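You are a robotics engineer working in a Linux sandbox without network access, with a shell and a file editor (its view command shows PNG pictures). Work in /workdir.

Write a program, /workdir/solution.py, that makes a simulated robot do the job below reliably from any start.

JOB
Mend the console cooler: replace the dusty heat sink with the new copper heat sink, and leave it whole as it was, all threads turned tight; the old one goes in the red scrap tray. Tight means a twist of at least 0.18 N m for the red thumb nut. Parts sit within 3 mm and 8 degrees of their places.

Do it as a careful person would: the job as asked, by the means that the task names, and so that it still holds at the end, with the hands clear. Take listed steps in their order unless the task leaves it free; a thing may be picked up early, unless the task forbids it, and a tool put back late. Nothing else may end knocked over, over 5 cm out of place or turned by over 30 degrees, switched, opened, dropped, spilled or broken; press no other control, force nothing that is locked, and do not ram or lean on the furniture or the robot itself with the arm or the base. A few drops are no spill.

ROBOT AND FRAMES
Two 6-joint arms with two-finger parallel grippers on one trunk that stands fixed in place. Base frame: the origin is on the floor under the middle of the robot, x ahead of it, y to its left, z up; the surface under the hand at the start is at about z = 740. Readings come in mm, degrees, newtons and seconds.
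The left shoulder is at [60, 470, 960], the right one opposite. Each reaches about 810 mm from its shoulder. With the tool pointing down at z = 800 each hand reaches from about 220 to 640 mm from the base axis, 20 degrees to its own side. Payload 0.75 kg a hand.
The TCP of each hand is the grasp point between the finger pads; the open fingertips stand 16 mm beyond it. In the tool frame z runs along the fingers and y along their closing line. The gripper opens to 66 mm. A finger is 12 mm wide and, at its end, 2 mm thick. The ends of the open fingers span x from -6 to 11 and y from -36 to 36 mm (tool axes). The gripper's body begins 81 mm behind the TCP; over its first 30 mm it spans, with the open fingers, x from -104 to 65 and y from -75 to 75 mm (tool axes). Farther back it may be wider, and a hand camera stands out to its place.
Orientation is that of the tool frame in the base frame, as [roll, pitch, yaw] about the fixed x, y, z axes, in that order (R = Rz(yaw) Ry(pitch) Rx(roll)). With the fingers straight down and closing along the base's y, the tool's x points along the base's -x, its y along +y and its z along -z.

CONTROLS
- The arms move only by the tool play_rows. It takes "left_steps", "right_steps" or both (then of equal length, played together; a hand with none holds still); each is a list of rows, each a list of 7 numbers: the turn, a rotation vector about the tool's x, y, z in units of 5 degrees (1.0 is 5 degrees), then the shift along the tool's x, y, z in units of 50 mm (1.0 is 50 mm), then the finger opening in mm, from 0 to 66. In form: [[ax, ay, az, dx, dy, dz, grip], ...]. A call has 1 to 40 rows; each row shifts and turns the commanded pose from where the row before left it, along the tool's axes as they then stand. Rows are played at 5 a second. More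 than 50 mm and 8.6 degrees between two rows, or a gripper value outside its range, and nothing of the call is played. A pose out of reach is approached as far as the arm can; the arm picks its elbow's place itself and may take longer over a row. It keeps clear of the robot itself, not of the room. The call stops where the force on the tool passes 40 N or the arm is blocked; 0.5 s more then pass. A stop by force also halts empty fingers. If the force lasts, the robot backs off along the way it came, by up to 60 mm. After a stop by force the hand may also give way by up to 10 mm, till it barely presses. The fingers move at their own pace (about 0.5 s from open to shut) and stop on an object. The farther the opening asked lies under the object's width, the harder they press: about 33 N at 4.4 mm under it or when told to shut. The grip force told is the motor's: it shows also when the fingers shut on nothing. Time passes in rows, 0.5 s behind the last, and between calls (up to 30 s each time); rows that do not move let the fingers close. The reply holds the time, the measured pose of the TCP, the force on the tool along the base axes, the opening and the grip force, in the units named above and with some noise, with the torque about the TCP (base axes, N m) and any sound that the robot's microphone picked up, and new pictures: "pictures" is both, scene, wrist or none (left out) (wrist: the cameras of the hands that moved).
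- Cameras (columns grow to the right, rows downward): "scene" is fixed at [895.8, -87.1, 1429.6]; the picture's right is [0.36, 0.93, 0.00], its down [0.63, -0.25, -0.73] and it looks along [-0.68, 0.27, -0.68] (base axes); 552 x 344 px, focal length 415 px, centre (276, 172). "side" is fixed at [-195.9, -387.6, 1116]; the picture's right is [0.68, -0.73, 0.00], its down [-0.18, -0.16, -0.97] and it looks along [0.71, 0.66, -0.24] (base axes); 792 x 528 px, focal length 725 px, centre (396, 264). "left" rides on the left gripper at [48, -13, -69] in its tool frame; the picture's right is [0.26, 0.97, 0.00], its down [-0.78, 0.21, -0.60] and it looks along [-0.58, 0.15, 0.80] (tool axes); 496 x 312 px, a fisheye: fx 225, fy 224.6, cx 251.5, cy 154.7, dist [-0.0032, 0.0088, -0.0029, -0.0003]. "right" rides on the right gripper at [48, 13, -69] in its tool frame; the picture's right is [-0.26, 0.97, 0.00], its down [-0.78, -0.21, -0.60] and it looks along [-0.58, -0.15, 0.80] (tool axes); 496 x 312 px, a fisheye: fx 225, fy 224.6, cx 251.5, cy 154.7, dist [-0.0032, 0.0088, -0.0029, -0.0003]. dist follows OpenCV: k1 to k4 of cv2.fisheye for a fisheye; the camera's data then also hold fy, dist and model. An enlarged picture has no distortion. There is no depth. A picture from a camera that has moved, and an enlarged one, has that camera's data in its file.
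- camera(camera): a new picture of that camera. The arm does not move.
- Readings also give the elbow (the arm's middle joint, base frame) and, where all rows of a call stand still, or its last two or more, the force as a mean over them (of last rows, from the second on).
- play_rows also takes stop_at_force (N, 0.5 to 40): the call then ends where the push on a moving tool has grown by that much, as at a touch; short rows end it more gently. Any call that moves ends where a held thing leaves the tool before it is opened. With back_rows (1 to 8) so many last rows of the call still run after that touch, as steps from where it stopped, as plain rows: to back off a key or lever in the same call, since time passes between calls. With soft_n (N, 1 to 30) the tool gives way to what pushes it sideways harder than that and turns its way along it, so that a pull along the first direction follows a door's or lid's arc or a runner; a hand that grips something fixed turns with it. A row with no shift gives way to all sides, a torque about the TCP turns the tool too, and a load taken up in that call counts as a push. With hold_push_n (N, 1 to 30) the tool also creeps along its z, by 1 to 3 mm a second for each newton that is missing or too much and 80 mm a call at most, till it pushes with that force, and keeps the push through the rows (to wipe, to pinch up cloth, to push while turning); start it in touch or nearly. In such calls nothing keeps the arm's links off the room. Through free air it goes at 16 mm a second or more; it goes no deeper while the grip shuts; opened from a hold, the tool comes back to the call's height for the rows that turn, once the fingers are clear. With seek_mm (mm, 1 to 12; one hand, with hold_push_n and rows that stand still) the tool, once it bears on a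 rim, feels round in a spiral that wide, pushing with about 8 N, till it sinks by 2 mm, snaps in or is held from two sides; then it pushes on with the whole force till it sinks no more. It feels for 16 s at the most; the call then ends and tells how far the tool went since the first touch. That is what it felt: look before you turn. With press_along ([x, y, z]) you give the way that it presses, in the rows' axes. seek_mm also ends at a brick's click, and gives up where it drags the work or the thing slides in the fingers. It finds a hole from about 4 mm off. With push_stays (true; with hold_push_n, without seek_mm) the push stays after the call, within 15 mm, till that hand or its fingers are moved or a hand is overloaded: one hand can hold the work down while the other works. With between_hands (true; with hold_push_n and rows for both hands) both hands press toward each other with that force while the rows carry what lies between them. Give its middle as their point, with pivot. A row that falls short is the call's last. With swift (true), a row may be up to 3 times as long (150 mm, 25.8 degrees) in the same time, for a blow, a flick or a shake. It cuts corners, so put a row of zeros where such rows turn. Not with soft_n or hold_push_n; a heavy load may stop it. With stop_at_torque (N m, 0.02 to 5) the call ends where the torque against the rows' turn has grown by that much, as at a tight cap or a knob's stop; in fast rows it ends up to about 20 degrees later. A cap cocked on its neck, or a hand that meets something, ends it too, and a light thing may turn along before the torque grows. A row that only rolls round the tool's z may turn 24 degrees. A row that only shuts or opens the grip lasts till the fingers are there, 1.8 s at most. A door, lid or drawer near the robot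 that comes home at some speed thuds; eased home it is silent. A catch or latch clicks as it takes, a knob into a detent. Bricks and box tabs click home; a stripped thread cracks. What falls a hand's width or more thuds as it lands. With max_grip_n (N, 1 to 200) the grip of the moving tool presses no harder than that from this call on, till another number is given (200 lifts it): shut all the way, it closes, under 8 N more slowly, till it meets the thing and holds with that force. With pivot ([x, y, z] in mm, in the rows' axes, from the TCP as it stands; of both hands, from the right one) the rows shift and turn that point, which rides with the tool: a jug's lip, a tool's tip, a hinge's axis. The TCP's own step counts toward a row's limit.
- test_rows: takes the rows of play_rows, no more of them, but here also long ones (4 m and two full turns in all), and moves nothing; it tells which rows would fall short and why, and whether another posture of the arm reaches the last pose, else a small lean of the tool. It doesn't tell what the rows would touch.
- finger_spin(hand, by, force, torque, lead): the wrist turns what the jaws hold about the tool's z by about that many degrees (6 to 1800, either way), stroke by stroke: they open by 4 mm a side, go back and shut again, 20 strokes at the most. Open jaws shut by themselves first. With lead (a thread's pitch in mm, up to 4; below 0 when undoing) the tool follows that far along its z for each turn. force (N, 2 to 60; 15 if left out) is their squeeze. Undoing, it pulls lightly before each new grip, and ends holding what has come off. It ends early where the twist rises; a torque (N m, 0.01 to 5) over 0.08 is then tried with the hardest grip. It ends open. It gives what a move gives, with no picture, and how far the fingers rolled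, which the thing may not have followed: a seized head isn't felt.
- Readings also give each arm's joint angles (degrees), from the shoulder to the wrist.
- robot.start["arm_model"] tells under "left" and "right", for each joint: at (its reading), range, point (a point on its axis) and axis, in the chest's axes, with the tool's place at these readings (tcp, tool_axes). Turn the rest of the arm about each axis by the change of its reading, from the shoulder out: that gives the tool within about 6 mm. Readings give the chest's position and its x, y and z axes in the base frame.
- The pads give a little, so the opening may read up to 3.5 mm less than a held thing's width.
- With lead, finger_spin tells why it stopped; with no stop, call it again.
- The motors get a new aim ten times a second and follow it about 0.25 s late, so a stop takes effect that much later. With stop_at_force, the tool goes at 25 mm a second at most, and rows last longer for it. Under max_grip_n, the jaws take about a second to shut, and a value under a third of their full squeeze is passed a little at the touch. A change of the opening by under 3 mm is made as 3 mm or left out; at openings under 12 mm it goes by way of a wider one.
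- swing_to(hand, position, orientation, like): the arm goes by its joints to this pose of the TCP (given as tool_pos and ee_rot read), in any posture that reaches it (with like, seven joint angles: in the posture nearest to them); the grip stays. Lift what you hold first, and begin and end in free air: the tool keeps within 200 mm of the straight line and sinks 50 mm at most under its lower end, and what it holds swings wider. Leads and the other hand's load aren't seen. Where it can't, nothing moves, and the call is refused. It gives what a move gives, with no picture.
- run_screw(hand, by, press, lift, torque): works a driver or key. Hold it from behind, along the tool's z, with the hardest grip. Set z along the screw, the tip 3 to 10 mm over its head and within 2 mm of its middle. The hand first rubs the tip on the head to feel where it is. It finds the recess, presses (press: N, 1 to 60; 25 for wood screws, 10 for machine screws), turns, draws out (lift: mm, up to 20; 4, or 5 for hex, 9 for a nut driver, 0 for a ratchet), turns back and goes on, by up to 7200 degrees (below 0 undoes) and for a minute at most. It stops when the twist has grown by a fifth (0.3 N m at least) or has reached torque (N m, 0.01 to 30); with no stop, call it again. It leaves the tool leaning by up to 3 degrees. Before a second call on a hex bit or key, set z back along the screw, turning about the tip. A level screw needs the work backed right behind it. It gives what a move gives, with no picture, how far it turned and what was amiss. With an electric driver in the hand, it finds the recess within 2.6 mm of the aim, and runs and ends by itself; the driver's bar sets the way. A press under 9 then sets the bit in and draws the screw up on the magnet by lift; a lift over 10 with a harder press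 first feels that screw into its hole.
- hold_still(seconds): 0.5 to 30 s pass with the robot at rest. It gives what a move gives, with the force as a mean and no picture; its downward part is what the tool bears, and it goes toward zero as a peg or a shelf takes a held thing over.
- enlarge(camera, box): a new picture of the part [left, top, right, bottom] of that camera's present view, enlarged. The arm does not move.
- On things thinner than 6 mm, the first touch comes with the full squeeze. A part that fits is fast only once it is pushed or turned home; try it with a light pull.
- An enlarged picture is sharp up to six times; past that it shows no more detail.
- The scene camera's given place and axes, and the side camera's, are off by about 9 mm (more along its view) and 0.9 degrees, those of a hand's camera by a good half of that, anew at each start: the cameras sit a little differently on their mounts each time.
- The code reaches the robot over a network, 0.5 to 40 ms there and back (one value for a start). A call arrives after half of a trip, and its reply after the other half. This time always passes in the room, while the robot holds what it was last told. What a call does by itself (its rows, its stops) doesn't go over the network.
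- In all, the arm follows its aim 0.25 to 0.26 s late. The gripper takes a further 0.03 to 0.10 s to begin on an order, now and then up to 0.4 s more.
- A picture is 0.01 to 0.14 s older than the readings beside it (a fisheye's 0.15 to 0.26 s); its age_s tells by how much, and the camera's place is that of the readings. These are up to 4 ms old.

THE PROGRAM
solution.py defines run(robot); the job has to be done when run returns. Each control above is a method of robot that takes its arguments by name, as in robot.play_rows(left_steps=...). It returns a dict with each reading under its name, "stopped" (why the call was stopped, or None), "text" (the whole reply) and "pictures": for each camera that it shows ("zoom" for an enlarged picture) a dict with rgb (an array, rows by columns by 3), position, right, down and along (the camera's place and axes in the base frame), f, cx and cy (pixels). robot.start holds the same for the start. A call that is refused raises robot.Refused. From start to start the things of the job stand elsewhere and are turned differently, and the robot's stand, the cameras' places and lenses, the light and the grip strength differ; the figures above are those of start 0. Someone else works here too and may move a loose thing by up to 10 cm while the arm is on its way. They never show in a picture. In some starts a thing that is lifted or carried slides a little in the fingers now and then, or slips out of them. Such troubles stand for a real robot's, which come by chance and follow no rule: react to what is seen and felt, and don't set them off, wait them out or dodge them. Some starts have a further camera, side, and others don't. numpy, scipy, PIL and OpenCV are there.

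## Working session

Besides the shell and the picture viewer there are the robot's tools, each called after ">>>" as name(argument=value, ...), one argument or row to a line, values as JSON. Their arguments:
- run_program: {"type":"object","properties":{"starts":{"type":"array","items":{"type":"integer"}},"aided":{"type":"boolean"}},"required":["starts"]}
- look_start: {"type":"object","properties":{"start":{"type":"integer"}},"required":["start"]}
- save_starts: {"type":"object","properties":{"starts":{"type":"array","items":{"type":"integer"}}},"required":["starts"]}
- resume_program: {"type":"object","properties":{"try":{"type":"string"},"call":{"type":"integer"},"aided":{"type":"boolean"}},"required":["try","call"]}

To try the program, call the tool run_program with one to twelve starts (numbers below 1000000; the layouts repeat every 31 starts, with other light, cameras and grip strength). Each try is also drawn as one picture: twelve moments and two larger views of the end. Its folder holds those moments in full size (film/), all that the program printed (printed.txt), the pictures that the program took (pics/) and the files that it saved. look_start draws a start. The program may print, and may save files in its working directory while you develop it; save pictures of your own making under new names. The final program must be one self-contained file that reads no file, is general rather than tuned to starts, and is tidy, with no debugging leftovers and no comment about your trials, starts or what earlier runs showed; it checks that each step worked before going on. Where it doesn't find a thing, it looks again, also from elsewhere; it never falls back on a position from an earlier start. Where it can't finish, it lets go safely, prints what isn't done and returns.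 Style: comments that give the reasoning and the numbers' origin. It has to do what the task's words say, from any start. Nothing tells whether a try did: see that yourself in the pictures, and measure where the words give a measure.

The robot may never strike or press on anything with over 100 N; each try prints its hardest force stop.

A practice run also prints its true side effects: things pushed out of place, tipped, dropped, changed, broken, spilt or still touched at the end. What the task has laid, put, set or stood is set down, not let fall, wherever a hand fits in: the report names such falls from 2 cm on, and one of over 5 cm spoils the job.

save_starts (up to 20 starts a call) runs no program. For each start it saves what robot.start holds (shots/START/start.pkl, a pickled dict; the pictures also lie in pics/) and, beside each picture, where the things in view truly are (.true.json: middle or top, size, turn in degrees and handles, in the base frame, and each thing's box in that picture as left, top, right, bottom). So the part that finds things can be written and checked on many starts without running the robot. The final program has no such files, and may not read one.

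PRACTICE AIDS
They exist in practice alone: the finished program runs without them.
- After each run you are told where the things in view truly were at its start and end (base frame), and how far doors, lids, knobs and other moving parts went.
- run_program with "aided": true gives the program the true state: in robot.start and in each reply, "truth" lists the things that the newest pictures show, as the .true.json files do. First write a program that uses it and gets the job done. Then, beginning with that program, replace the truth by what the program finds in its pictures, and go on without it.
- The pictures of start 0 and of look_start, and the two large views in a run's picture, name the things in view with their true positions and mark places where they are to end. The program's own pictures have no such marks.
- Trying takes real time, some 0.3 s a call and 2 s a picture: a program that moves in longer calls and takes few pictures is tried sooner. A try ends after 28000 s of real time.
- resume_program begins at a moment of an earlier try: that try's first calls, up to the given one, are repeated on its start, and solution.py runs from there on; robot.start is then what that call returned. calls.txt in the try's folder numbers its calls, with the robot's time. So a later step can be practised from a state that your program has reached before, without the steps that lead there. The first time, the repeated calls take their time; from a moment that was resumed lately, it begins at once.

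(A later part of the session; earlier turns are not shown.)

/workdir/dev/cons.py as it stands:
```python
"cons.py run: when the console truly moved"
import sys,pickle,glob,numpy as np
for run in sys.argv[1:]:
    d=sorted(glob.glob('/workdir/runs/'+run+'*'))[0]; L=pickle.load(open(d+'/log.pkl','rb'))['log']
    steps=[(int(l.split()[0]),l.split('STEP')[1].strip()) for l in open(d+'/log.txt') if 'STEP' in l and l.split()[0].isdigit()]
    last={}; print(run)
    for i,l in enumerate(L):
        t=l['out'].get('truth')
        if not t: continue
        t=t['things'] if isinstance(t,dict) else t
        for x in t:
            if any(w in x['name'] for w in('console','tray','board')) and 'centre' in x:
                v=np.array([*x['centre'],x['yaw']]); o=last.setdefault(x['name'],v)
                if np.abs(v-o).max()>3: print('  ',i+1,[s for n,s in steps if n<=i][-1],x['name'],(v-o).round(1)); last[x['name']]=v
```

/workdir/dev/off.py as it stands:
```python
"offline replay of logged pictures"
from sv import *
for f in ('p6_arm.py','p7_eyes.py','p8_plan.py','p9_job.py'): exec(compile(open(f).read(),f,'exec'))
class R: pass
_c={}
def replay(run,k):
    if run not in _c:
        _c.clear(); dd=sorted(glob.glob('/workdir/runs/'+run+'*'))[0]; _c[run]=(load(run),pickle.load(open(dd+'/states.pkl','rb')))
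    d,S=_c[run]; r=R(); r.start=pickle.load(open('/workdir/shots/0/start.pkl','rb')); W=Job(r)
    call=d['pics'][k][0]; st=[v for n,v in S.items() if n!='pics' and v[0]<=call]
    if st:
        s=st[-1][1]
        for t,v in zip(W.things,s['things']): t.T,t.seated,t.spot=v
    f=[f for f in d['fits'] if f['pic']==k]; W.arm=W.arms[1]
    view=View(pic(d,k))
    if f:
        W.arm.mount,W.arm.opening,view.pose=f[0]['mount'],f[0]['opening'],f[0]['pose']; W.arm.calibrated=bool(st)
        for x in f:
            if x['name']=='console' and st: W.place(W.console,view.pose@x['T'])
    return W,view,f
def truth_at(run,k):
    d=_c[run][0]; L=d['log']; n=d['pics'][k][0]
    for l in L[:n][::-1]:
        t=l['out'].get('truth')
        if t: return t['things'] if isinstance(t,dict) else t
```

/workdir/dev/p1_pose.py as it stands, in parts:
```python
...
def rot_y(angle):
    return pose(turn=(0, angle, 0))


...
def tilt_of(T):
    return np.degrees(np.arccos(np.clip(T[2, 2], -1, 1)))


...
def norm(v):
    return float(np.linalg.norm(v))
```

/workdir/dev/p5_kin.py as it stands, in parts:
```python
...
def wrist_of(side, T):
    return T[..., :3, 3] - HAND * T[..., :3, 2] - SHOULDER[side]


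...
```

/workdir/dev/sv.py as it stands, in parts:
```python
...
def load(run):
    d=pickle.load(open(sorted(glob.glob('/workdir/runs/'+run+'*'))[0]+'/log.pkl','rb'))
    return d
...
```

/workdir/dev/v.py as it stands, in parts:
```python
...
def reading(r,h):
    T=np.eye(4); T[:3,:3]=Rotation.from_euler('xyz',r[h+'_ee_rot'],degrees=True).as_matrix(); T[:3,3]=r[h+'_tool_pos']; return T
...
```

>>> run_program(
  starts=[4,16,49,20,21,22,23,24,26,27,28,29],
  aided=true,
)

```text
start 4: the program ran to its end; ended at 1187 s after 853 calls; force stops 0; side effects: none; picture: runs/041_start4/film.png
truly, at the start (base frame, mm): open games console middle [375.0, 58.0, 801.0], turned -79.0 degrees; copper heat sink middle [458.0, -110.0, 768.0], turned -177.0 degrees; blue air collar middle [380.0, 59.0, 813.0], turned -79.0 degrees; processor fan middle [380.0, 59.0, 822.0], turned -79.0 degrees; clamp bar middle [380.0, 59.0, 834.0], turned -79.0 degrees; red thumb nut middle [371.0, 106.0, 846.0], turned -79.0 degrees; red thumb nut middle [388.0, 12.0, 846.0], turned -79.0 degrees; dusty heat sink middle [380.0, 59.0, 787.0], turned -79.0 degrees; scrap tray top [438.0, 266.0, 756.0], turned -90.0 degrees; beige job board middle [382.0, 22.0, 746.0], turned -90.0 degrees; red scrap tray middle [438.0, 266.0, 766.0], turned -90.0 degrees; console cooler leaflet middle [643.0, 88.0, 873.0], turned -92.0 degrees
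truly, at the end (base frame, mm): open games console middle [372.0, 60.0, 801.0], turned -80.0 degrees; copper heat sink middle [378.0, 61.0, 787.0], turned 100.0 degrees; blue air collar middle [377.0, 60.0, 813.0], turned -80.0 degrees; processor fan middle [377.0, 60.0, 822.0], turned -79.0 degrees; clamp bar middle [378.0, 60.0, 834.0], turned -80.0 degrees; red thumb nut middle [369.0, 108.0, 846.0], turned 23.0 degrees; red thumb nut middle [386.0, 13.0, 846.0], turned 117.0 degrees; dusty heat sink middle [438.0, 268.0, 772.0], turned -30.0 degrees; scrap tray top [438.0, 267.0, 756.0], turned -90.0 degrees; red scrap tray middle [438.0, 267.0, 766.0], turned -90.0 degrees
done
cpu 48.91620741

start 16: the program ran to its end; ended at 1237 s after 973 calls; force stops 0; side effects: none; picture: runs/041_start16/film.png
truly, at the start (base frame, mm): open games console middle [378.0, 38.0, 801.0], turned -87.0 degrees; copper heat sink middle [473.0, -139.0, 768.0], turned 0.0 degrees; blue air collar middle [383.0, 38.0, 813.0], turned -87.0 degrees; processor fan middle [383.0, 38.0, 822.0], turned -87.0 degrees; clamp bar middle [383.0, 38.0, 834.0], turned -87.0 degrees; red thumb nut middle [381.0, 86.0, 846.0], turned -87.0 degrees; red thumb nut middle [385.0, -10.0, 846.0], turned -87.0 degrees; dusty heat sink middle [383.0, 38.0, 787.0], turned -87.0 degrees; scrap tray top [396.0, 260.0, 756.0], turned -84.0 degrees; beige job board middle [365.0, 11.0, 746.0], turned -84.0 degrees; red scrap tray middle [396.0, 260.0, 766.0], turned -84.0 degrees; console cooler leaflet middle [648.0, 89.0, 873.0], turned -95.0 degrees
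truly, at the end (base frame, mm): open games console middle [373.0, 41.0, 801.0], turned -88.0 degrees; copper heat sink middle [378.0, 41.0, 787.0], turned -87.0 degrees; blue air collar middle [378.0, 41.0, 813.0], turned -87.0 degrees; processor fan middle [378.0, 41.0, 822.0], turned -87.0 degrees; clamp bar middle [378.0, 41.0, 834.0], turned -87.0 degrees; red thumb nut middle [376.0, 89.0, 846.0], turned -49.0 degrees; red thumb nut middle [380.0, -7.0, 846.0], turned 139.0 degrees; dusty heat sink middle [396.0, 260.0, 772.0], turned -39.0 degrees; scrap tray top [396.0, 260.0, 756.0], turned -84.0 degrees; red scrap tray middle [396.0, 260.0, 766.0], turned -84.0 degrees
done
cpu 57.939791719

start 49: the program ran to its end; ended at 1285 s after 989 calls; force stops 0; side effects: none; picture: runs/041_start49/film.png
truly, at the start (base frame, mm): open games console middle [455.0, 57.0, 801.0], turned -86.0 degrees; copper heat sink middle [534.0, -162.0, 768.0], turned -96.0 degrees; blue air collar middle [460.0, 58.0, 813.0], turned -86.0 degrees; processor fan middle [460.0, 58.0, 822.0], turned -86.0 degrees; clamp bar middle [460.0, 58.0, 834.0], turned -86.0 degrees; red thumb nut middle [457.0, 106.0, 846.0], turned -86.0 degrees; red thumb nut middle [464.0, 10.0, 846.0], turned -86.0 degrees; dusty heat sink middle [460.0, 58.0, 787.0], turned -86.0 degrees; scrap tray top [517.0, 301.0, 756.0], turned -91.0 degrees; beige job board middle [459.0, 56.0, 746.0], turned -91.0 degrees; red scrap tray middle [517.0, 301.0, 766.0], turned -91.0 degrees
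truly, at the end (base frame, mm): open games console middle [451.0, 57.0, 801.0], turned -88.0 degrees; copper heat sink middle [456.0, 57.0, 787.0], turned -88.0 degrees; blue air collar middle [456.0, 57.0, 813.0], turned -88.0 degrees; processor fan middle [457.0, 57.0, 822.0], turned -88.0 degrees; clamp bar middle [457.0, 56.0, 834.0], turned -88.0 degrees; red thumb nut middle [454.0, 105.0, 846.0], turned 33.0 degrees; red thumb nut middle [458.0, 9.0, 846.0], turned 84.0 degrees; dusty heat sink middle [517.0, 301.0, 772.0], turned -15.0 degrees; scrap tray top [517.0, 301.0, 756.0], turned -91.0 degrees; red scrap tray middle [517.0, 301.0, 766.0], turned -91.0 degrees
Trying again: the clamp bar is not where it was
done
cpu 59.997342042

start 20: the program ran to its end; ended at 1385 s after 1039 calls; force stops 0; side effects: none; picture: runs/041_start20/film.png
truly, at the start (base frame, mm): open games console middle [366.0, 26.0, 801.0], turned -94.0 degrees; copper heat sink middle [431.0, -177.0, 768.0], turned 122.0 degrees; blue air collar middle [371.0, 26.0, 813.0], turned -94.0 degrees; processor fan middle [371.0, 26.0, 822.0], turned -94.0 degrees; clamp bar middle [371.0, 26.0, 834.0], turned -94.0 degrees; red thumb nut middle [374.0, 74.0, 846.0], turned -94.0 degrees; red thumb nut middle [367.0, -22.0, 846.0], turned -94.0 degrees; dusty heat sink middle [371.0, 26.0, 787.0], turned -94.0 degrees; scrap tray top [411.0, 225.0, 756.0], turned -92.0 degrees; beige job board middle [347.0, -18.0, 746.0], turned -92.0 degrees; red scrap tray middle [411.0, 225.0, 766.0], turned -92.0 degrees; console cooler leaflet middle [628.0, -9.0, 873.0], turned -97.0 degrees
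truly, at the end (base frame, mm): open games console middle [379.0, -1.0, 801.0], turned -86.0 degrees; copper heat sink middle [385.0, 0.0, 787.0], turned 94.0 degrees; blue air collar middle [384.0, -1.0, 813.0], turned -86.0 degrees; processor fan middle [384.0, -1.0, 822.0], turned -86.0 degrees; clamp bar middle [385.0, 0.0, 834.0], turned -86.0 degrees; red thumb nut middle [381.0, 47.0, 846.0], turned 119.0 degrees; red thumb nut middle [388.0, -49.0, 846.0], turned 16.0 degrees; dusty heat sink middle [412.0, 224.0, 772.0], turned -32.0 degrees; scrap tray top [411.0, 225.0, 756.0], turned -92.0 degrees; red scrap tray middle [411.0, 225.0, 766.0], turned -92.0 degrees
Trying again: the fingers slid off the second thumb nut
done
cpu 65.89539635000001

start 21: the program ran to its end; ended at 1156 s after 882 calls; force stops 0; side effects: none; picture: runs/041_start21/film.png
truly, at the start (base frame, mm): open games console middle [368.0, 25.0, 801.0], turned -94.0 degrees; copper heat sink middle [356.0, -146.0, 768.0], turned 162.0 degrees; blue air collar middle [373.0, 25.0, 813.0], turned -94.0 degrees; processor fan middle [373.0, 25.0, 822.0], turned -94.0 degrees; clamp bar middle [373.0, 25.0, 834.0], turned -94.0 degrees; red thumb nut middle [376.0, 73.0, 846.0], turned -94.0 degrees; red thumb nut middle [369.0, -23.0, 846.0], turned -94.0 degrees; dusty heat sink middle [373.0, 25.0, 787.0], turned -94.0 degrees; scrap tray top [416.0, 243.0, 756.0], turned -91.0 degrees; beige job board middle [357.0, -1.0, 746.0], turned -91.0 degrees; red scrap tray middle [416.0, 243.0, 766.0], turned -91.0 degrees; console cooler leaflet middle [637.0, -20.0, 873.0], turned -97.0 degrees
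truly, at the end (base frame, mm): open games console middle [362.0, 27.0, 801.0], turned -95.0 degrees; copper heat sink middle [368.0, 27.0, 787.0], turned -95.0 degrees; blue air collar middle [368.0, 26.0, 813.0], turned -95.0 degrees; processor fan middle [368.0, 26.0, 822.0], turned -95.0 degrees; clamp bar middle [367.0, 26.0, 834.0], turned -95.0 degrees; red thumb nut middle [371.0, 75.0, 846.0], turned -44.0 degrees; red thumb nut middle [363.0, -21.0, 846.0], turned -59.0 degrees; dusty heat sink middle [418.0, 242.0, 772.0], turned -31.0 degrees; scrap tray top [416.0, 243.0, 756.0], turned -91.0 degrees; red scrap tray middle [416.0, 243.0, 766.0], turned -91.0 degrees
done
cpu 47.777819839

start 22: the program ran to its end; ended at 1175 s after 895 calls; force stops 0; side effects: none; picture: runs/041_start22/film.png
truly, at the start (base frame, mm): open games console middle [357.0, 28.0, 801.0], turned -87.0 degrees; copper heat sink middle [464.0, -182.0, 768.0], turned 62.0 degrees; blue air collar middle [362.0, 28.0, 813.0], turned -87.0 degrees; processor fan middle [362.0, 28.0, 822.0], turned -87.0 degrees; clamp bar middle [362.0, 28.0, 834.0], turned -87.0 degrees; red thumb nut middle [359.0, 76.0, 846.0], turned -87.0 degrees; red thumb nut middle [365.0, -20.0, 846.0], turned -87.0 degrees; dusty heat sink middle [362.0, 28.0, 787.0], turned -87.0 degrees; scrap tray top [420.0, 281.0, 756.0], turned -89.0 degrees; beige job board middle [367.0, 36.0, 746.0], turned -89.0 degrees; red scrap tray middle [420.0, 281.0, 766.0], turned -89.0 degrees; console cooler leaflet middle [663.0, 105.0, 873.0], turned -93.0 degrees
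truly, at the end (base frame, mm): open games console middle [351.0, 32.0, 801.0], turned -87.0 degrees; copper heat sink middle [356.0, 32.0, 787.0], turned 93.0 degrees; blue air collar middle [356.0, 32.0, 813.0], turned -87.0 degrees; processor fan middle [357.0, 33.0, 822.0], turned -87.0 degrees; clamp bar middle [357.0, 32.0, 834.0], turned -87.0 degrees; red thumb nut middle [354.0, 80.0, 846.0], turned 105.0 degrees; red thumb nut middle [359.0, -16.0, 846.0], turned 130.0 degrees; dusty heat sink middle [420.0, 282.0, 772.0], turned -29.0 degrees; scrap tray top [420.0, 282.0, 756.0], turned -89.0 degrees; red scrap tray middle [420.0, 282.0, 766.0], turned -89.0 degrees
done
cpu 49.60187638

start 23: the program ran to its end; ended at 1189 s after 902 calls; force stops 0; side effects: none; picture: runs/041_start23/film.png
truly, at the start (base frame, mm): open games console middle [373.0, 37.0, 801.0], turned -87.0 degrees; copper heat sink middle [484.0, -210.0, 768.0], turned -79.0 degrees; blue air collar middle [378.0, 37.0, 813.0], turned -87.0 degrees; processor fan middle [378.0, 37.0, 822.0], turned -87.0 degrees; clamp bar middle [378.0, 37.0, 834.0], turned -87.0 degrees; red thumb nut middle [375.0, 85.0, 846.0], turned -87.0 degrees; red thumb nut middle [380.0, -11.0, 846.0], turned -87.0 degrees; dusty heat sink middle [378.0, 37.0, 787.0], turned -87.0 degrees; scrap tray top [464.0, 298.0, 756.0], turned -95.0 degrees; red scrap tray middle [464.0, 298.0, 766.0], turned -95.0 degrees; beige job board middle [388.0, 59.0, 746.0], turned -95.0 degrees; console cooler leaflet middle [698.0, 96.0, 873.0], turned -82.0 degrees
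truly, at the end (base frame, mm): open games console middle [368.0, 39.0, 801.0], turned -89.0 degrees; copper heat sink middle [374.0, 39.0, 787.0], turned 91.0 degrees; blue air collar middle [373.0, 38.0, 813.0], turned -89.0 degrees; processor fan middle [373.0, 38.0, 822.0], turned -89.0 degrees; clamp bar middle [373.0, 39.0, 834.0], turned -89.0 degrees; red thumb nut middle [372.0, 87.0, 846.0], turned 14.0 degrees; red thumb nut middle [374.0, -9.0, 846.0], turned 83.0 degrees; dusty heat sink middle [465.0, 296.0, 772.0], turned -20.0 degrees; scrap tray top [464.0, 298.0, 756.0], turned -95.0 degrees; red scrap tray middle [464.0, 298.0, 766.0], turned -95.0 degrees; beige job board middle [388.0, 58.0, 746.0], turned -95.0 degrees
done
cpu 51.97560852

start 24: the program ran to its end; ended at 1208 s after 903 calls; force stops 0; side effects: none; picture: runs/041_start24/film.png
truly, at the start (base frame, mm): open games console middle [353.0, 69.0, 801.0], turned -89.0 degrees; copper heat sink middle [473.0, -93.0, 768.0], turned 79.0 degrees; blue air collar middle [358.0, 69.0, 813.0], turned -89.0 degrees; processor fan middle [358.0, 69.0, 822.0], turned -89.0 degrees; clamp bar middle [358.0, 69.0, 834.0], turned -89.0 degrees; red thumb nut middle [357.0, 117.0, 846.0], turned -89.0 degrees; red thumb nut middle [359.0, 21.0, 846.0], turned -89.0 degrees; dusty heat sink middle [358.0, 69.0, 787.0], turned -89.0 degrees; scrap tray top [425.0, 304.0, 756.0], turned -91.0 degrees; beige job board middle [364.0, 61.0, 746.0], turned -91.0 degrees; red scrap tray middle [425.0, 304.0, 766.0], turned -91.0 degrees; console cooler leaflet middle [660.0, 98.0, 873.0], turned -95.0 degrees
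truly, at the end (base frame, mm): open games console middle [351.0, 70.0, 801.0], turned -89.0 degrees; copper heat sink middle [356.0, 70.0, 787.0], turned 91.0 degrees; blue air collar middle [357.0, 70.0, 813.0], turned -89.0 degrees; processor fan middle [357.0, 71.0, 822.0], turned -89.0 degrees; clamp bar middle [357.0, 70.0, 834.0], turned -89.0 degrees; red thumb nut middle [355.0, 118.0, 846.0], turned 32.0 degrees; red thumb nut middle [357.0, 22.0, 846.0], turned 82.0 degrees; dusty heat sink middle [426.0, 306.0, 772.0], turned -17.0 degrees; scrap tray top [426.0, 304.0, 756.0], turned -91.0 degrees; red scrap tray middle [426.0, 304.0, 766.0], turned -91.0 degrees; beige job board middle [364.0, 61.0, 746.0], turned -92.0 degrees
Trying again: the copper heat sink cannot be gripped as planned
done
cpu 52.411156329

start 26: the program ran to its end; ended at 1183 s after 876 calls; force stops 0; side effects: none; picture: runs/041_start26/film.png
truly, at the start (base frame, mm): open games console middle [361.0, 71.0, 801.0], turned -84.0 degrees; copper heat sink middle [471.0, -107.0, 768.0], turned -14.0 degrees; blue air collar middle [366.0, 72.0, 813.0], turned -84.0 degrees; processor fan middle [366.0, 72.0, 822.0], turned -84.0 degrees; clamp bar middle [366.0, 72.0, 834.0], turned -84.0 degrees; red thumb nut middle [361.0, 119.0, 846.0], turned -84.0 degrees; red thumb nut middle [370.0, 24.0, 846.0], turned -84.0 degrees; dusty heat sink middle [366.0, 72.0, 787.0], turned -84.0 degrees; scrap tray top [449.0, 329.0, 756.0], turned -92.0 degrees; beige job board middle [384.0, 87.0, 746.0], turned -92.0 degrees; red scrap tray middle [449.0, 329.0, 766.0], turned -92.0 degrees; console cooler leaflet middle [688.0, 43.0, 873.0], turned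 -73.0 degrees
truly, at the end (base frame, mm): open games console middle [358.0, 73.0, 801.0], turned -83.0 degrees; copper heat sink middle [364.0, 74.0, 787.0], turned 97.0 degrees; blue air collar middle [363.0, 73.0, 813.0], turned -83.0 degrees; processor fan middle [363.0, 73.0, 822.0], turned -83.0 degrees; clamp bar middle [364.0, 74.0, 834.0], turned -83.0 degrees; red thumb nut middle [358.0, 122.0, 846.0], turned 125.0 degrees; red thumb nut middle [369.0, 26.0, 846.0], turned 105.0 degrees; dusty heat sink middle [453.0, 330.0, 772.0], turned -17.0 degrees; scrap tray top [449.0, 329.0, 756.0], turned -92.0 degrees; red scrap tray middle [449.0, 329.0, 766.0], turned -92.0 degrees; beige job board middle [384.0, 87.0, 746.0], turned -92.0 degrees
done
cpu 57.584683504999994

start 27: the program ran to its end; ended at 1318 s after 1032 calls; force stops 0; side effects: none; picture: runs/041_start27/film.png
truly, at the start (base frame, mm): open games console middle [344.0, -25.0, 801.0], turned -94.0 degrees; copper heat sink middle [445.0, -221.0, 768.0], turned -3.0 degrees; blue air collar middle [349.0, -25.0, 813.0], turned -94.0 degrees; processor fan middle [349.0, -25.0, 822.0], turned -94.0 degrees; clamp bar middle [349.0, -25.0, 834.0], turned -94.0 degrees; red thumb nut middle [352.0, 23.0, 846.0], turned -94.0 degrees; red thumb nut middle [345.0, -73.0, 846.0], turned -94.0 degrees; dusty heat sink middle [349.0, -25.0, 787.0], turned -94.0 degrees; scrap tray top [398.0, 238.0, 756.0], turned -89.0 degrees; beige job board middle [348.0, -8.0, 746.0], turned -89.0 degrees; red scrap tray middle [398.0, 238.0, 766.0], turned -89.0 degrees; console cooler leaflet middle [643.0, -23.0, 873.0], turned -89.0 degrees
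truly, at the end (base frame, mm): open games console middle [344.0, -27.0, 801.0], turned -93.0 degrees; copper heat sink middle [349.0, -27.0, 787.0], turned 86.0 degrees; blue air collar middle [349.0, -26.0, 813.0], turned -94.0 degrees; processor fan middle [349.0, -26.0, 822.0], turned -94.0 degrees; clamp bar middle [349.0, -28.0, 834.0], turned -94.0 degrees; red thumb nut middle [352.0, 21.0, 846.0], turned 122.0 degrees; red thumb nut middle [346.0, -75.0, 846.0], turned -69.0 degrees; dusty heat sink middle [402.0, 236.0, 772.0], turned -29.0 degrees; scrap tray top [399.0, 238.0, 756.0], turned -89.0 degrees; red scrap tray middle [399.0, 238.0, 766.0], turned -89.0 degrees
done
cpu 52.680099355

start 28: the program ran to its end; ended at 1168 s after 876 calls; force stops 0; side effects: none; picture: runs/041_start28/film.png
truly, at the start (base frame, mm): open games console middle [371.0, 30.0, 801.0], turned -94.0 degrees; copper heat sink middle [500.0, -135.0, 768.0], turned 157.0 degrees; blue air collar middle [376.0, 29.0, 813.0], turned -94.0 degrees; processor fan middle [376.0, 29.0, 822.0], turned -94.0 degrees; clamp bar middle [376.0, 29.0, 834.0], turned -94.0 degrees; red thumb nut middle [379.0, 77.0, 846.0], turned -94.0 degrees; red thumb nut middle [373.0, -19.0, 846.0], turned -94.0 degrees; dusty heat sink middle [376.0, 29.0, 787.0], turned -94.0 degrees; scrap tray top [424.0, 274.0, 756.0], turned -86.0 degrees; beige job board middle [388.0, 26.0, 746.0], turned -86.0 degrees; red scrap tray middle [424.0, 274.0, 766.0], turned -86.0 degrees; console cooler leaflet middle [680.0, 95.0, 873.0], turned -95.0 degrees
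truly, at the end (base frame, mm): open games console middle [364.0, 33.0, 801.0], turned -94.0 degrees; copper heat sink middle [370.0, 33.0, 787.0], turned 86.0 degrees; blue air collar middle [369.0, 33.0, 813.0], turned -93.0 degrees; processor fan middle [370.0, 33.0, 822.0], turned -93.0 degrees; clamp bar middle [370.0, 32.0, 834.0], turned -94.0 degrees; red thumb nut middle [372.0, 81.0, 846.0], turned 23.0 degrees; red thumb nut middle [366.0, -15.0, 846.0], turned 6.0 degrees; dusty heat sink middle [425.0, 273.0, 772.0], turned -26.0 degrees; scrap tray top [424.0, 274.0, 756.0], turned -86.0 degrees; red scrap tray middle [424.0, 274.0, 766.0], turned -86.0 degrees
done
cpu 47.97721602

start 29: the program ran to its end; ended at 1209 s after 875 calls; force stops 0; side effects: none; picture: runs/041_start29/film.png
truly, at the start (base frame, mm): open games console middle [370.0, 25.0, 801.0], turned -97.0 degrees; copper heat sink middle [453.0, -146.0, 768.0], turned -86.0 degrees; blue air collar middle [375.0, 24.0, 813.0], turned -97.0 degrees; processor fan middle [375.0, 24.0, 822.0], turned -97.0 degrees; clamp bar middle [375.0, 24.0, 834.0], turned -97.0 degrees; red thumb nut middle [381.0, 72.0, 846.0], turned -97.0 degrees; red thumb nut middle [370.0, -24.0, 846.0], turned -97.0 degrees; dusty heat sink middle [375.0, 24.0, 787.0], turned -97.0 degrees; scrap tray top [418.0, 278.0, 756.0], turned -86.0 degrees; beige job board middle [381.0, 29.0, 746.0], turned -86.0 degrees; red scrap tray middle [418.0, 278.0, 766.0], turned -86.0 degrees; console cooler leaflet middle [682.0, 103.0, 873.0], turned -97.0 degrees
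truly, at the end (base frame, mm): open games console middle [365.0, 25.0, 801.0], turned -97.0 degrees; copper heat sink middle [371.0, 24.0, 787.0], turned 83.0 degrees; blue air collar middle [370.0, 24.0, 813.0], turned -97.0 degrees; processor fan middle [370.0, 24.0, 822.0], turned -98.0 degrees; clamp bar middle [371.0, 23.0, 834.0], turned -97.0 degrees; red thumb nut middle [376.0, 72.0, 846.0], turned 49.0 degrees; red thumb nut middle [364.0, -23.0, 846.0], turned -42.0 degrees; dusty heat sink middle [422.0, 276.0, 772.0], turned -26.0 degrees; scrap tray top [418.0, 277.0, 756.0], turned -86.0 degrees; red scrap tray middle [418.0, 277.0, 766.0], turned -86.0 degrees
done
cpu 49.898895863999996
```

```bash
cd /workdir/runs; grep -n -B16 -A22 "RECOVER" 041_start20/log.txt | cut -c1-260; cd ../dev; python3 cons.py 041_start20 | cut -c1-200 | tail -20
```

```text
64- 144   231   lift miss [-0.5  0.9 -1. ] [-0.4, 0.2, -6.5] 26.6
65- 145   232   lift miss [-0.6  1.  -1.2] [0.4, -0.1, -6.3] 26.6
66- 146   234   lift miss [-0.1  0.6 -1.9] [0.5, 0.3, -5.3] 26.6
67- 150   240   held p32 first thumb nut 0.63 181 moved [ 1.6  0.4  0.5 -0.1  0.2 -0.1]
68- 156   247   lower None 37:37.0(0.6,-1.1)4 29:28.3(1.1,-1.4)4 21:20.7(0.8,-0.9)4 13:13.6(0.6,-0.8)4 5:4.0(-0.9,-0.7)4
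69- 159   250   lower 0.5 2:1.8(-1.1,0.2)3 -1:0.5(1.3,-0.4)11 -4:0.6(1.3,-0.5)-0
70- 161   252 STEP take off the second thumb nut
71- 165   263   fit p33 console 0.88 697 moved [-0.2 -0.8 -0.7  0.1 -0.  -0.1]
72- 174   271   grip 26.0 33.1 [7.1, -12.4, 3.8] [366.4 -20.1 855.7]
73- 175   274   rolled to -165 26.0 [0.27, 0.12, -0.07] [4.8, -7.1, 3.9] [366.3 -19.9 856.5]
74- 178   279   fit p34 console 0.39 707 moved [6.8 6.3 0.1 0.3 0.  0.2]
75- 178   279   fit p34 console 0.79 769 moved [11.7 11.2  0.2  0.1 -0.   5.2]
76- 178   279   fit p34 second thumb nut 0.68 194 moved [ 0.3  0.2  0.9 -0.   0.1 -0. ]
77- 178   279   rise 2.3 -> 0.9
78- 185   288   grip 25.5 10.1 [-4.2, 5.6, 0.0] [383.  -30.5 860.5]
79- 186   290    TEXT stopped in row 5 (left hand): the held thing left the tool; the commanded pose is now the measured one []
80: 186   290 RECOVER the fingers slid off the second thumb nut | console 383 5 801 y-85 t0; copper 431 -177 768 y122 t0; collar 387 6 813 y-85 t0; fan 387 6 822 y-85 t0; bar 389 6 834 y-85 t0; nut 312 346 747 y158 t0; nut 393 -43 847 y-142 t0; dusty  388 6 78
81- 188   292   lift miss [ 0.7 -1.9 13.6] [-1.1, 1.6, -4.2] 21.3
82- 213   334 calibrated right [ 1.76  1.17 -1.51 -1.39  0.79  2.33] [ 42.81  11.55 -59.43] console [378.82  14.8  751.63] -86.6
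83- 217   342   fit p41 console 0.82 543 moved [ 1.3  3.7 -0.6  0.5 -0.1  0.1]
84- 224   348   grip 27.2 9.3 [3.5, 4.7, 0.4] [383.1 -34.4 858.7]
85- 225   352   rolled to -166 26.9 [-0.22, 0.16, 0.0] [8.2, 11.4, 4.9] [382.6 -33.9 859.4]
86- 228   357   fit p42 console 0.83 461 moved [-0.2 -0.7  0.   0.1  0.  -0.2]
87- 228   357   fit p42 second thumb nut 0.59 213 moved [ 1.  -0.2 -2.5 -0.   0.   0. ]
88- 228   357   rise 0.0 -> 1.8
89- 232   361   grip 26.6 9.8 [5.8, 7.7, 4.1] [383.1 -34.3 859.9]
90- 233   365   rolled to -165 26.6 [0.14, 0.09, -0.06] [0.7, 2.4, 0.1] [382.9 -33.7 860.6]
91- 236   370   fit p43 console 0.83 466 moved [ 0.5  0.3 -0.1  0.1 -0.1 -0. ]
92- 236   370   fit p43 second thumb nut 0.59 212 moved [ 0.4  0.1 -1.4  0.   0.1  0. ]
93- 236   370   rise 1.8 -> 2.7
94- 237   371   grip 26.6 10.0 [5.5, 6.8, 3.5] [383.  -34.1 861.5]
95- 238   375   rolled to -165 26.6 [0.27, -0.03, -0.08] [0.3, -0.2, 0.2] [382.8 -33.6 862.2]
96- 241   380   fit p44 console 0.84 463 moved [-0.3 -0.   0.2  0.1  0.1  0. ]
97- 241   380   fit p44 second thumb nut 0.55 213 moved [ 0.3  0.1 -1.3  0.   0.   0. ]
98- 241   380   rise 2.7 -> 3.6
99- 243   382   grip 26.6 9.6 [8.8, 12.4, 4.5] [383.  -33.9 861.2]
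100- 244   385   rolled to -165 26.6 [-0.01, 0.05, -0.03] [0.8, 2.6, 0.6] [382.1 -34.2 862.1]
101- 247   390   fit p45 console 0.84 465 moved [ 0.7 -0.6 -0.4  0.  -0.  -0.4]
102- 247   390   fit p45 second thumb nut 0.60 212 moved [ 0.2  0.3 -1.1  0.   0.1 -0. ]
041_start20
   176 take off the second thumb nut open games console [ 10. -13.   0.   5.]
   179 take off the second thumb nut open games console [ 7. -8.  0.  4.]
   889 screw on the second thumb nut open games console [-3. -4.  0. -1.]
```

```bash
cd /workdir/runs && for r in 041_start*; do echo == $r; grep "twist " $r/log.txt | tail -3 | cut -c13-150; done
```

```text
== 041_start16
 twist first thumb nut -163:-0.00 -160:0.04 -157:0.03 -153:0.13 -148:0.18 -144:0.22 -139:0.26 -134:0.28 -129:0.35
 twist second thumb nut -163:0.04 -160:0.05 -157:0.03 -153:0.15 -148:0.18 -143:0.20 -138:0.18 -133:0.19 -129:0.22 -124:0.28 -119:0.30 -114
 twist first thumb nut -163:0.05 -160:-0.00 -157:0.03 -155:0.40
== 041_start20
 twist second thumb nut -162:-0.02 -160:0.03 -157:0.04 -153:0.16 -148:0.19 -143:0.21 -138:0.22 -133:0.28 -129:0.31
 twist first thumb nut -164:0.02 -161:0.05 -158:0.04 -155:0.27 -150:0.27 -145:0.26 -139:0.14 -135:0.22 -131:0.36
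 twist second thumb nut -163:-0.01 -160:0.03 -158:0.06 -155:0.33
== 041_start21
 twist first thumb nut -163:0.01 -161:0.01 -158:0.03 -153:0.06 -143:0.33
 twist second thumb nut -163:0.02 -160:-0.00 -157:0.04 -153:0.10 -149:0.22 -144:0.27 -139:0.30 -134:0.33
 twist first thumb nut -163:-0.02 -160:-0.01 -157:0.03 -153:0.17 -148:0.13 -144:0.30
== 041_start22
 twist second thumb nut -163:0.02 -160:0.03 -157:0.03 -154:0.24 -149:0.24 -144:0.31
 twist first thumb nut -162:-0.04 -160:0.05 -157:0.06 -154:0.24 -149:0.26 -144:0.29 -140:0.38
 twist second thumb nut -163:0.05 -160:0.02 -157:0.01 -153:0.15 -149:0.19 -144:0.31
== 041_start23
 twist first thumb nut -164:0.07 -160:0.02 -157:0.02 -153:0.07 -142:0.29 -138:0.33
 twist second thumb nut -163:0.00 -160:0.03 -157:0.02 -154:0.27 -150:0.29 -145:0.36
 twist first thumb nut -164:0.02 -160:0.01 -157:0.01 -154:0.25 -149:0.14 -143:0.09 -140:0.28 -135:0.39
== 041_start24
 twist second thumb nut -163:-0.00 -160:0.04 -157:0.05 -154:0.25 -149:0.38
 twist first thumb nut -163:0.05 -160:0.03 -157:0.05 -154:0.20 -148:0.14 -144:0.24 -139:0.26 -134:0.25 -129:0.29 -125:0.35
 twist second thumb nut -163:0.04 -160:0.04 -157:0.03 -154:0.27 -149:0.29 -145:0.38
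== 041_start26
 twist second thumb nut -163:0.03 -160:0.01 -157:-0.00 -154:0.24 -149:0.28 -145:0.34
 twist first thumb nut -163:0.02 -160:-0.01 -157:-0.02 -154:0.28
 twist second thumb nut -164:0.00 -161:0.02 -158:0.02 -153:0.07 -143:0.34
== 041_start27
 twist second thumb nut -163:0.03 -160:-0.01 -157:0.05 -155:0.33
 twist first thumb nut -163:0.02 -160:0.01 -158:0.06 -155:0.23 -150:0.23 -145:0.27 -140:0.28 -135:0.31 -130:0.31
 twist second thumb nut -163:-0.01 -161:0.04 -157:0.01 -155:0.34
== 041_start28
 twist second thumb nut -164:0.04 -160:0.03 -157:0.05 -153:0.15 -149:0.22 -144:0.25 -139:0.28 -135:0.32
 twist first thumb nut -163:0.01 -161:0.01 -158:0.02 -154:0.25 -150:0.27 -145:0.31
 twist second thumb nut -163:0.01 -160:0.02 -157:0.03 -154:0.31
== 041_start29
 twist second thumb nut -164:-0.00 -161:0.04 -158:0.01 -153:0.06 -142:0.10 -137:0.12 -132:0.14 -127:0.14 -122:0.15 -117:0.20 -113:0.24 -10
 twist first thumb nut -163:-0.00 -160:-0.03 -157:0.04 -154:0.22 -149:0.26 -144:0.30
 twist second thumb nut -163:0.03 -160:0.01 -157:0.03 -154:0.29 -150:0.31
== 041_start4
 twist second thumb nut -163:0.05 -160:0.04 -157:0.03 -153:0.20 -149:0.25 -143:0.15 -138:0.17 -134:0.24 -129:0.32 -125:0.40
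 twist first thumb nut -163:0.01 -160:0.02 -157:0.05 -154:0.17 -149:0.30 -145:0.34
 twist second thumb nut -163:0.02 -160:0.03 -157:-0.00 -154:0.32
== 041_start49
 twist second thumb nut -163:0.04 -160:0.03 -157:0.05 -153:0.13 -149:0.22 -145:0.44
 twist first thumb nut -163:0.03 -160:0.00 -157:0.07 -154:0.24 -149:0.28 -144:0.31 -140:0.34
 twist second thumb nut -163:0.02 -160:0.03 -157:0.06 -154:0.20 -148:0.17 -145:0.36
```

```bash
cd /workdir/dev; cat tr.py; python3 tr.py 041_start20 164 187 | cut -c1-230; grep calibrated ../runs/041_start20/log.txt
```

```text
"tr.py run from to: calls with readings"
from off import *
d=load(sys.argv[1]); L=d['log']; dd=sorted(glob.glob('/workdir/runs/'+sys.argv[1]+'*'))[0]; S=pickle.load(open(dd+'/states.pkl','rb'))
a,b=int(sys.argv[2]),int(sys.argv[3]); st=[v for n,v in S.items() if n!='pics' and v[0]<=b][-1][1]; side='left'
for i in range(a-1,b):
    l=L[i]; o=l['out']
    if l['call']!='play_rows': print(i+1,l['call']); continue
    side='left' if 'left_steps' in l['args'] else 'right'; rows=np.array(l['args'][side+'_steps']); z=st['arms'][side=='right'][0]
    q=joints(side,reading(o,side)); T=forward(side,q+z)
    print(i+1,side[0],len(rows),'sum',(rows[:,3:6].sum(0)*50).round(1),(rows[:,:3].sum(0)*5).round(1),'g',rows[-1,6],'| at',T[:3,3].round(1),'q',q.round(1),'F',o[side+'_force'],'w%.0f'%norm(wrist_of(side,reading(o,side))),o[side+'_opening'],(o['stopped'] or '')[:40])
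164 hold_still
165 enlarge
166 l 5 sum [-3.1 -2.9 30. ] [ 0.4 -1.6 -0.2] g 41.0 | at [366.2 -19.  866. ] q [-58.5  54.5  39.5   0.5  84.8 166.1] F [2.6, -2.9, 4.4] w587 41.4 
167 l 1 sum [  2.    3.8 -10.6] [-0.4  1.6 -0.1] g 41.0 | at [366.  -18.7 864.5] q [-58.5  54.4  40.    0.6  84.5 166.1] F [5.5, -9.1, 0.5] w587 41.4 
168 l 1 sum [0.5 0.5 2.8] [-0.1  0.3 -0. ] g 41.0 | at [365.4 -19.1 856.6] q [-58.6  54.6  41.2   0.6  83.  166.1] F [11.4, -17.4, -2.1] w585 41.4 
169 l 1 sum [ 3.3 -2.  -1. ] [-0.2  0.6 -0.3] g 41.0 | at [366.7 -21.5 861.1] q [-58.5  54.6  40.4   0.4  83.2 165.9] F [2.8, -4.5, -0.5] w586 41.4 
170 l 1 sum [-2.7 -1.4  4. ] [ 0.3 -0.6  0.5] g 41.0 | at [367.6 -20.4 860.1] q [-58.4  54.5  40.8   0.5  82.9 165.8] F [6.7, -12.0, 2.2] w586 41.4 
171 l 1 sum [-6.2  1.9 15.3] [ 0.5 -2.   0.4] g 41.0 | at [364.6 -18.5 853.4] q [-58.6  54.6  41.8   0.5  82.6 166. ] F [0.4, -1.6, 1.9] w584 41.4 
172 l 2 sum [  5.9  -2.  -18.9] [-0.5  2.  -0.3] g 41.0 | at [365.8 -20.1 862.2] q [-58.6  54.5  40.3   0.6  83.8 166.2] F [-7.1, 11.0, -1.8] w586 41.4 
173 l 1 sum [0.3 0.1 3.2] [-0.1  0.2 -0.5] g 41.0 | at [366.4 -20.8 858. ] q [-58.5  54.5  41.1   0.3  82.6 166.1] F [8.0, -13.7, 0.8] w585 41.4 
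174 l 3 sum [-1.5  1.1  6.8] [ 0.2 -0.6  0.4] g 0.0 | at [366.4 -20.1 855.7] q [-58.5  54.5  41.5   0.4  82.3 166. ] F [7.1, -12.4, 3.8] w585 26.0 
175 l 14 sum [-0.  0.  0.] [   0.    0. -332.] g 0.0 | at [366.3 -19.9 856.5] q [ -58.5   54.6   41.3    0.4   82.6 -165.2] F [4.8, -7.1, 3.9] w585 26.0 
176 l 16 sum [0. 0. 0.] [ -0.   0. 332.] g 36.0 | at [352.4 -24.8 853. ] q [-59.7  54.9  41.3  -0.1  83.3 164.8] F [-0.7, -5.1, 3.6] w585 35.8 
177 hold_still
178 enlarge
179 l 8 sum [20.6 -3.2 -8.7] [-1.1  5.7 -0.6] g 36.0 | at [369.5 -31.7 854.6] q [-58.7  54.8  41.3   0.1  79.1 165.1] F [-1.6, 0.6, 2.2] w585 36.1 
180 l 3 sum [ 4.1 -3.9 -2.2] [0.  0.9 0.1] g 36.0 | at [385.3 -29.7 856.9] q [-57.5  54.7  41.    0.6  77.5 166.7] F [-2.9, 5.2, -2.7] w585 36.1 
181 l 2 sum [-4.8  6.  -0.2] [-0.1 -0.9 -0.3] g 36.0 | at [381.7 -31.3 857. ] q [-57.8  54.7  41.    0.5  77.7 165.8] F [11.6, -18.9, -1.1] w586 36.1 
182 l 1 sum [-0.3  0.5 -1.3] [-0.  -0.   0.6] g 36.0 | at [380.7 -30.4 856.7] q [-57.9  54.7  41.1   0.6  78.  166.1] F [8.2, -11.5, -3.2] w585 36.1 
183 l 1 sum [ 2.   1.  -1.3] [-0.2  0.6 -0.4] g 36.0 | at [380.2 -30.9 857.2] q [-57.9  54.7  41.1   0.4  78.  166.2] F [-1.7, 3.2, -5.3] w585 36.1 
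184 l 1 sum [ 0.7 -0.3 -1.3] [ 0.2  0.2 -0. ] g 36.0 | at [380.8 -31.6 857.8] q [-57.9  54.6  41.1   0.5  77.7 166.2] F [4.9, -8.6, -2.7] w585 36.1 
185 l 3 sum [-2.3 -2.8  9.2] [ 0.2 -1.   0.1] g 0.0 | at [383.  -30.5 860.5] q [-57.7  54.6  40.5   0.6  78.3 166.2] F [-4.2, 5.6, 0.0] w586 25.5 
186 l 14 sum [-0.  0.  0.] [   0.   -0. -332.] g 0.0 | at [363.5 -46.  859.3] q [-59.8  54.6  41.   -0.1  77.   69.9] F [5.2, -9.0, 0.9] w586 9.2 stopped in row 5 (left hand): the held t
187 l 1 sum [0. 0. 0.] [0. 0. 0.] g 21.2 | at [363.2 -46.2 859.3] q [-59.9  54.5  41.   -0.   76.9  69.9] F [-2.2, 4.1, -0.2] w585 21.3 
  58    82 calibrated left [ 0.48  0.04 -0.31 -0.42  1.78  4.21] [ 39.91  -7.72 -60.77] console [369.07  27.08 752.02] -93.0
 213   334 calibrated right [ 1.76  1.17 -1.51 -1.39  0.79  2.33] [ 42.81  11.55 -59.43] console [378.82  14.8  751.63] -86.6
```

```bash
cd /workdir/dev; cat > gz.py <<'E'
"gz.py runs: how the hand moves in the grip calls on nuts"
from off import *
rows=[]
for dd in sorted(sum([glob.glob('/workdir/runs/'+a+'*') for a in sys.argv[1:]],[])):
    L=pickle.load(open(dd+'/log.pkl','rb'))['log']; r=[]
    for i,l in enumerate(L):
        if 'max_grip_n' in l['args'] and l['args']['max_grip_n']!=20:
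            side='left' if 'left_steps' in l['args'] else 'right'
            a,b=reading(L[i-1]['out'],side),reading(l['out'],side)
            d=(inv(a)@b)[:3,3]; r.append([*d,norm(wrist_of(side,b)),tilt_of(b@rot_y(180))])
    r=np.array(r); rows.append(r)
    print(dd[-11:],len(r),'dz(down) mean %.1f max %.1f min %.1f'%(r[:,2].mean(),r[:,2].max(),r[:,2].min()),'|dx| mean %.1f max %.1f'%(abs(r[:,0]).mean(),abs(r[:,0]).max()),'|dy| mean %.1f max %.1f'%(abs(r[:,1]).mean(),abs(r[:,1]).max()),'wrist %.0f-%.0f'%(r[:,3].min(),r[:,3].max()))
r=np.vstack(rows); print(np.percentile(r[:,2],[1,5,25,50,75,95,99]).round(1),np.percentile(abs(r[:,0]),[50,75,95,99]).round(1))
E
python3 gz.py 040_ 041_; python3 cons.py $(cd ../runs; ls -d 040_* 041_*) | cut -c1-110 | grep -v "^04" | awk '{$1="";print}' | head -70
```

```text
 tighten the thumb nuts open games console [-3. -4. 0. -1.]
 screw on the second thumb nut open games console [-3. 4. 0. 2.]
 tighten the thumb nuts open games console [-4. 1. 0. -2.]
 screw on the first thumb nut open games console [-4. 1. 0. -2.]
 screw on the first thumb nut open games console [-2. 4. 0. 2.]
 screw on the first thumb nut open games console [-3. 4. 0. 1.]
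 screw on the second thumb nut open games console [-4. -2. 0. -1.]
 screw on the second thumb nut open games console [-3. -4. 0. -1.]
 screw on the first thumb nut open games console [-3. 4. 0. 1.]
 screw on the second thumb nut open games console [-4. 3. 0. -1.]
 take off the second thumb nut open games console [ 10. -13. 0. 5.]
 take off the second thumb nut open games console [ 7. -8. 0. 4.]
 screw on the second thumb nut open games console [-3. -4. 0. -1.]
 screw on the first thumb nut open games console [-4. 2. 0. -1.]
 screw on the second thumb nut open games console [-4. 3. 0. 1.]
 tighten the thumb nuts open games console [-4. 1. 0. -1.]
 screw on the first thumb nut open games console [-4. 3. 0. 1.]
 screw on the second thumb nut open games console [-4. 1. 0. 0.]
 tighten the thumb nuts open games console [-4. 0. 0. -2.]Traceback (most recent call last):
  File "/workdir/dev/gz.py", line 9, in <module>
    a,b=reading(L[i-1]['out'],side),reading(l['out'],side)
        ~~~~~~~^^^^^^^^^^^^^^^^^^^^
  File "/workdir/dev/v.py", line 5, in reading
    T=np.eye(4); T[:3,:3]=Rotation.from_euler('xyz',r[h+'_ee_rot'],degrees=True).as_matrix(); T[:3,3]=r[h+'_tool_pos']; return T
                                                    ~^^^^^^^^^^^^^
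KeyError: 'right_ee_rot'
```

```bash
cd /workdir/dev; sed -i "s/a,b=reading(L\[i-1\]\['out'\],side)/a,b=reading([x for x in L[:i] if side+'_ee_rot' in x['out']][-1]['out'],side)/" gz.py; python3 gz.py 040_ 041_
```

```text
040_start10 34 dz(down) mean -0.1 max 0.6 min -1.6 |dx| mean 0.5 max 1.4 |dy| mean 0.5 max 1.9 wrist 422-524
040_start12 36 dz(down) mean 0.0 max 1.5 min -0.9 |dx| mean 0.4 max 1.2 |dy| mean 0.5 max 1.8 wrist 459-548
040_start13 35 dz(down) mean 0.1 max 0.9 min -0.6 |dx| mean 0.3 max 1.6 |dy| mean 0.4 max 1.6 wrist 455-527
040_start14 33 dz(down) mean -0.1 max 3.4 min -1.3 |dx| mean 0.5 max 1.8 |dy| mean 0.5 max 2.1 wrist 489-560
040_start15 31 dz(down) mean -0.1 max 0.6 min -1.1 |dx| mean 0.2 max 0.9 |dy| mean 0.4 max 1.3 wrist 460-544
040_start16 14 dz(down) mean -0.2 max 0.7 min -1.6 |dx| mean 0.3 max 0.8 |dy| mean 0.4 max 0.9 wrist 506-586
040_start17 35 dz(down) mean 0.1 max 1.0 min -0.5 |dx| mean 0.5 max 1.4 |dy| mean 0.5 max 1.1 wrist 411-511
/040_start3 33 dz(down) mean 0.2 max 1.2 min -1.4 |dx| mean 0.3 max 1.3 |dy| mean 0.4 max 1.3 wrist 449-549
040_start30 39 dz(down) mean 0.2 max 1.8 min -0.4 |dx| mean 0.3 max 1.4 |dy| mean 0.4 max 2.0 wrist 457-551
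/040_start4 14 dz(down) mean -0.1 max 0.2 min -0.9 |dx| mean 0.4 max 1.3 |dy| mean 0.4 max 1.0 wrist 488-574
/040_start7 34 dz(down) mean -0.1 max 0.5 min -1.2 |dx| mean 0.4 max 1.1 |dy| mean 0.6 max 1.5 wrist 430-532
/040_start9 35 dz(down) mean -0.0 max 1.0 min -0.5 |dx| mean 0.3 max 0.9 |dy| mean 0.4 max 1.0 wrist 477-568
041_start16 35 dz(down) mean -0.2 max 1.7 min -3.0 |dx| mean 0.4 max 1.4 |dy| mean 0.5 max 2.1 wrist 501-587
041_start20 34 dz(down) mean -0.0 max 2.3 min -2.6 |dx| mean 0.5 max 1.3 |dy| mean 0.8 max 2.3 wrist 509-586
041_start21 34 dz(down) mean -0.0 max 2.6 min -3.5 |dx| mean 0.3 max 1.2 |dy| mean 0.4 max 2.6 wrist 506-587
041_start22 33 dz(down) mean 0.2 max 3.4 min -1.2 |dx| mean 0.5 max 1.3 |dy| mean 0.4 max 1.1 wrist 498-586
041_start23 34 dz(down) mean -0.5 max 2.1 min -6.6 |dx| mean 0.5 max 2.0 |dy| mean 0.4 max 1.3 wrist 503-589
041_start24 35 dz(down) mean -0.1 max 0.6 min -1.7 |dx| mean 0.2 max 0.9 |dy| mean 0.5 max 2.0 wrist 467-549
041_start26 33 dz(down) mean -0.1 max 0.8 min -1.7 |dx| mean 0.3 max 1.0 |dy| mean 0.3 max 1.1 wrist 469-556
041_start27 41 dz(down) mean -0.4 max 0.9 min -3.4 |dx| mean 0.4 max 1.6 |dy| mean 0.5 max 2.4 wrist 496-583
041_start28 33 dz(down) mean -0.1 max 3.2 min -5.8 |dx| mean 0.4 max 2.6 |dy| mean 0.5 max 2.4 wrist 508-590
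041_start29 33 dz(down) mean -0.1 max 1.7 min -2.1 |dx| mean 0.2 max 1.3 |dy| mean 0.4 max 1.4 wrist 519-590
/041_start4 33 dz(down) mean -0.0 max 1.8 min -2.0 |dx| mean 0.4 max 1.5 |dy| mean 0.3 max 1.3 wrist 485-575
041_start49 35 dz(down) mean 0.1 max 3.6 min -2.9 |dx| mean 0.5 max 2.1 |dy| mean 0.4 max 1.4 wrist 548-589
[-2.9 -1.1 -0.2 -0.   0.1  0.9  2.3] [0.2 0.5 1.1 1.6]
```

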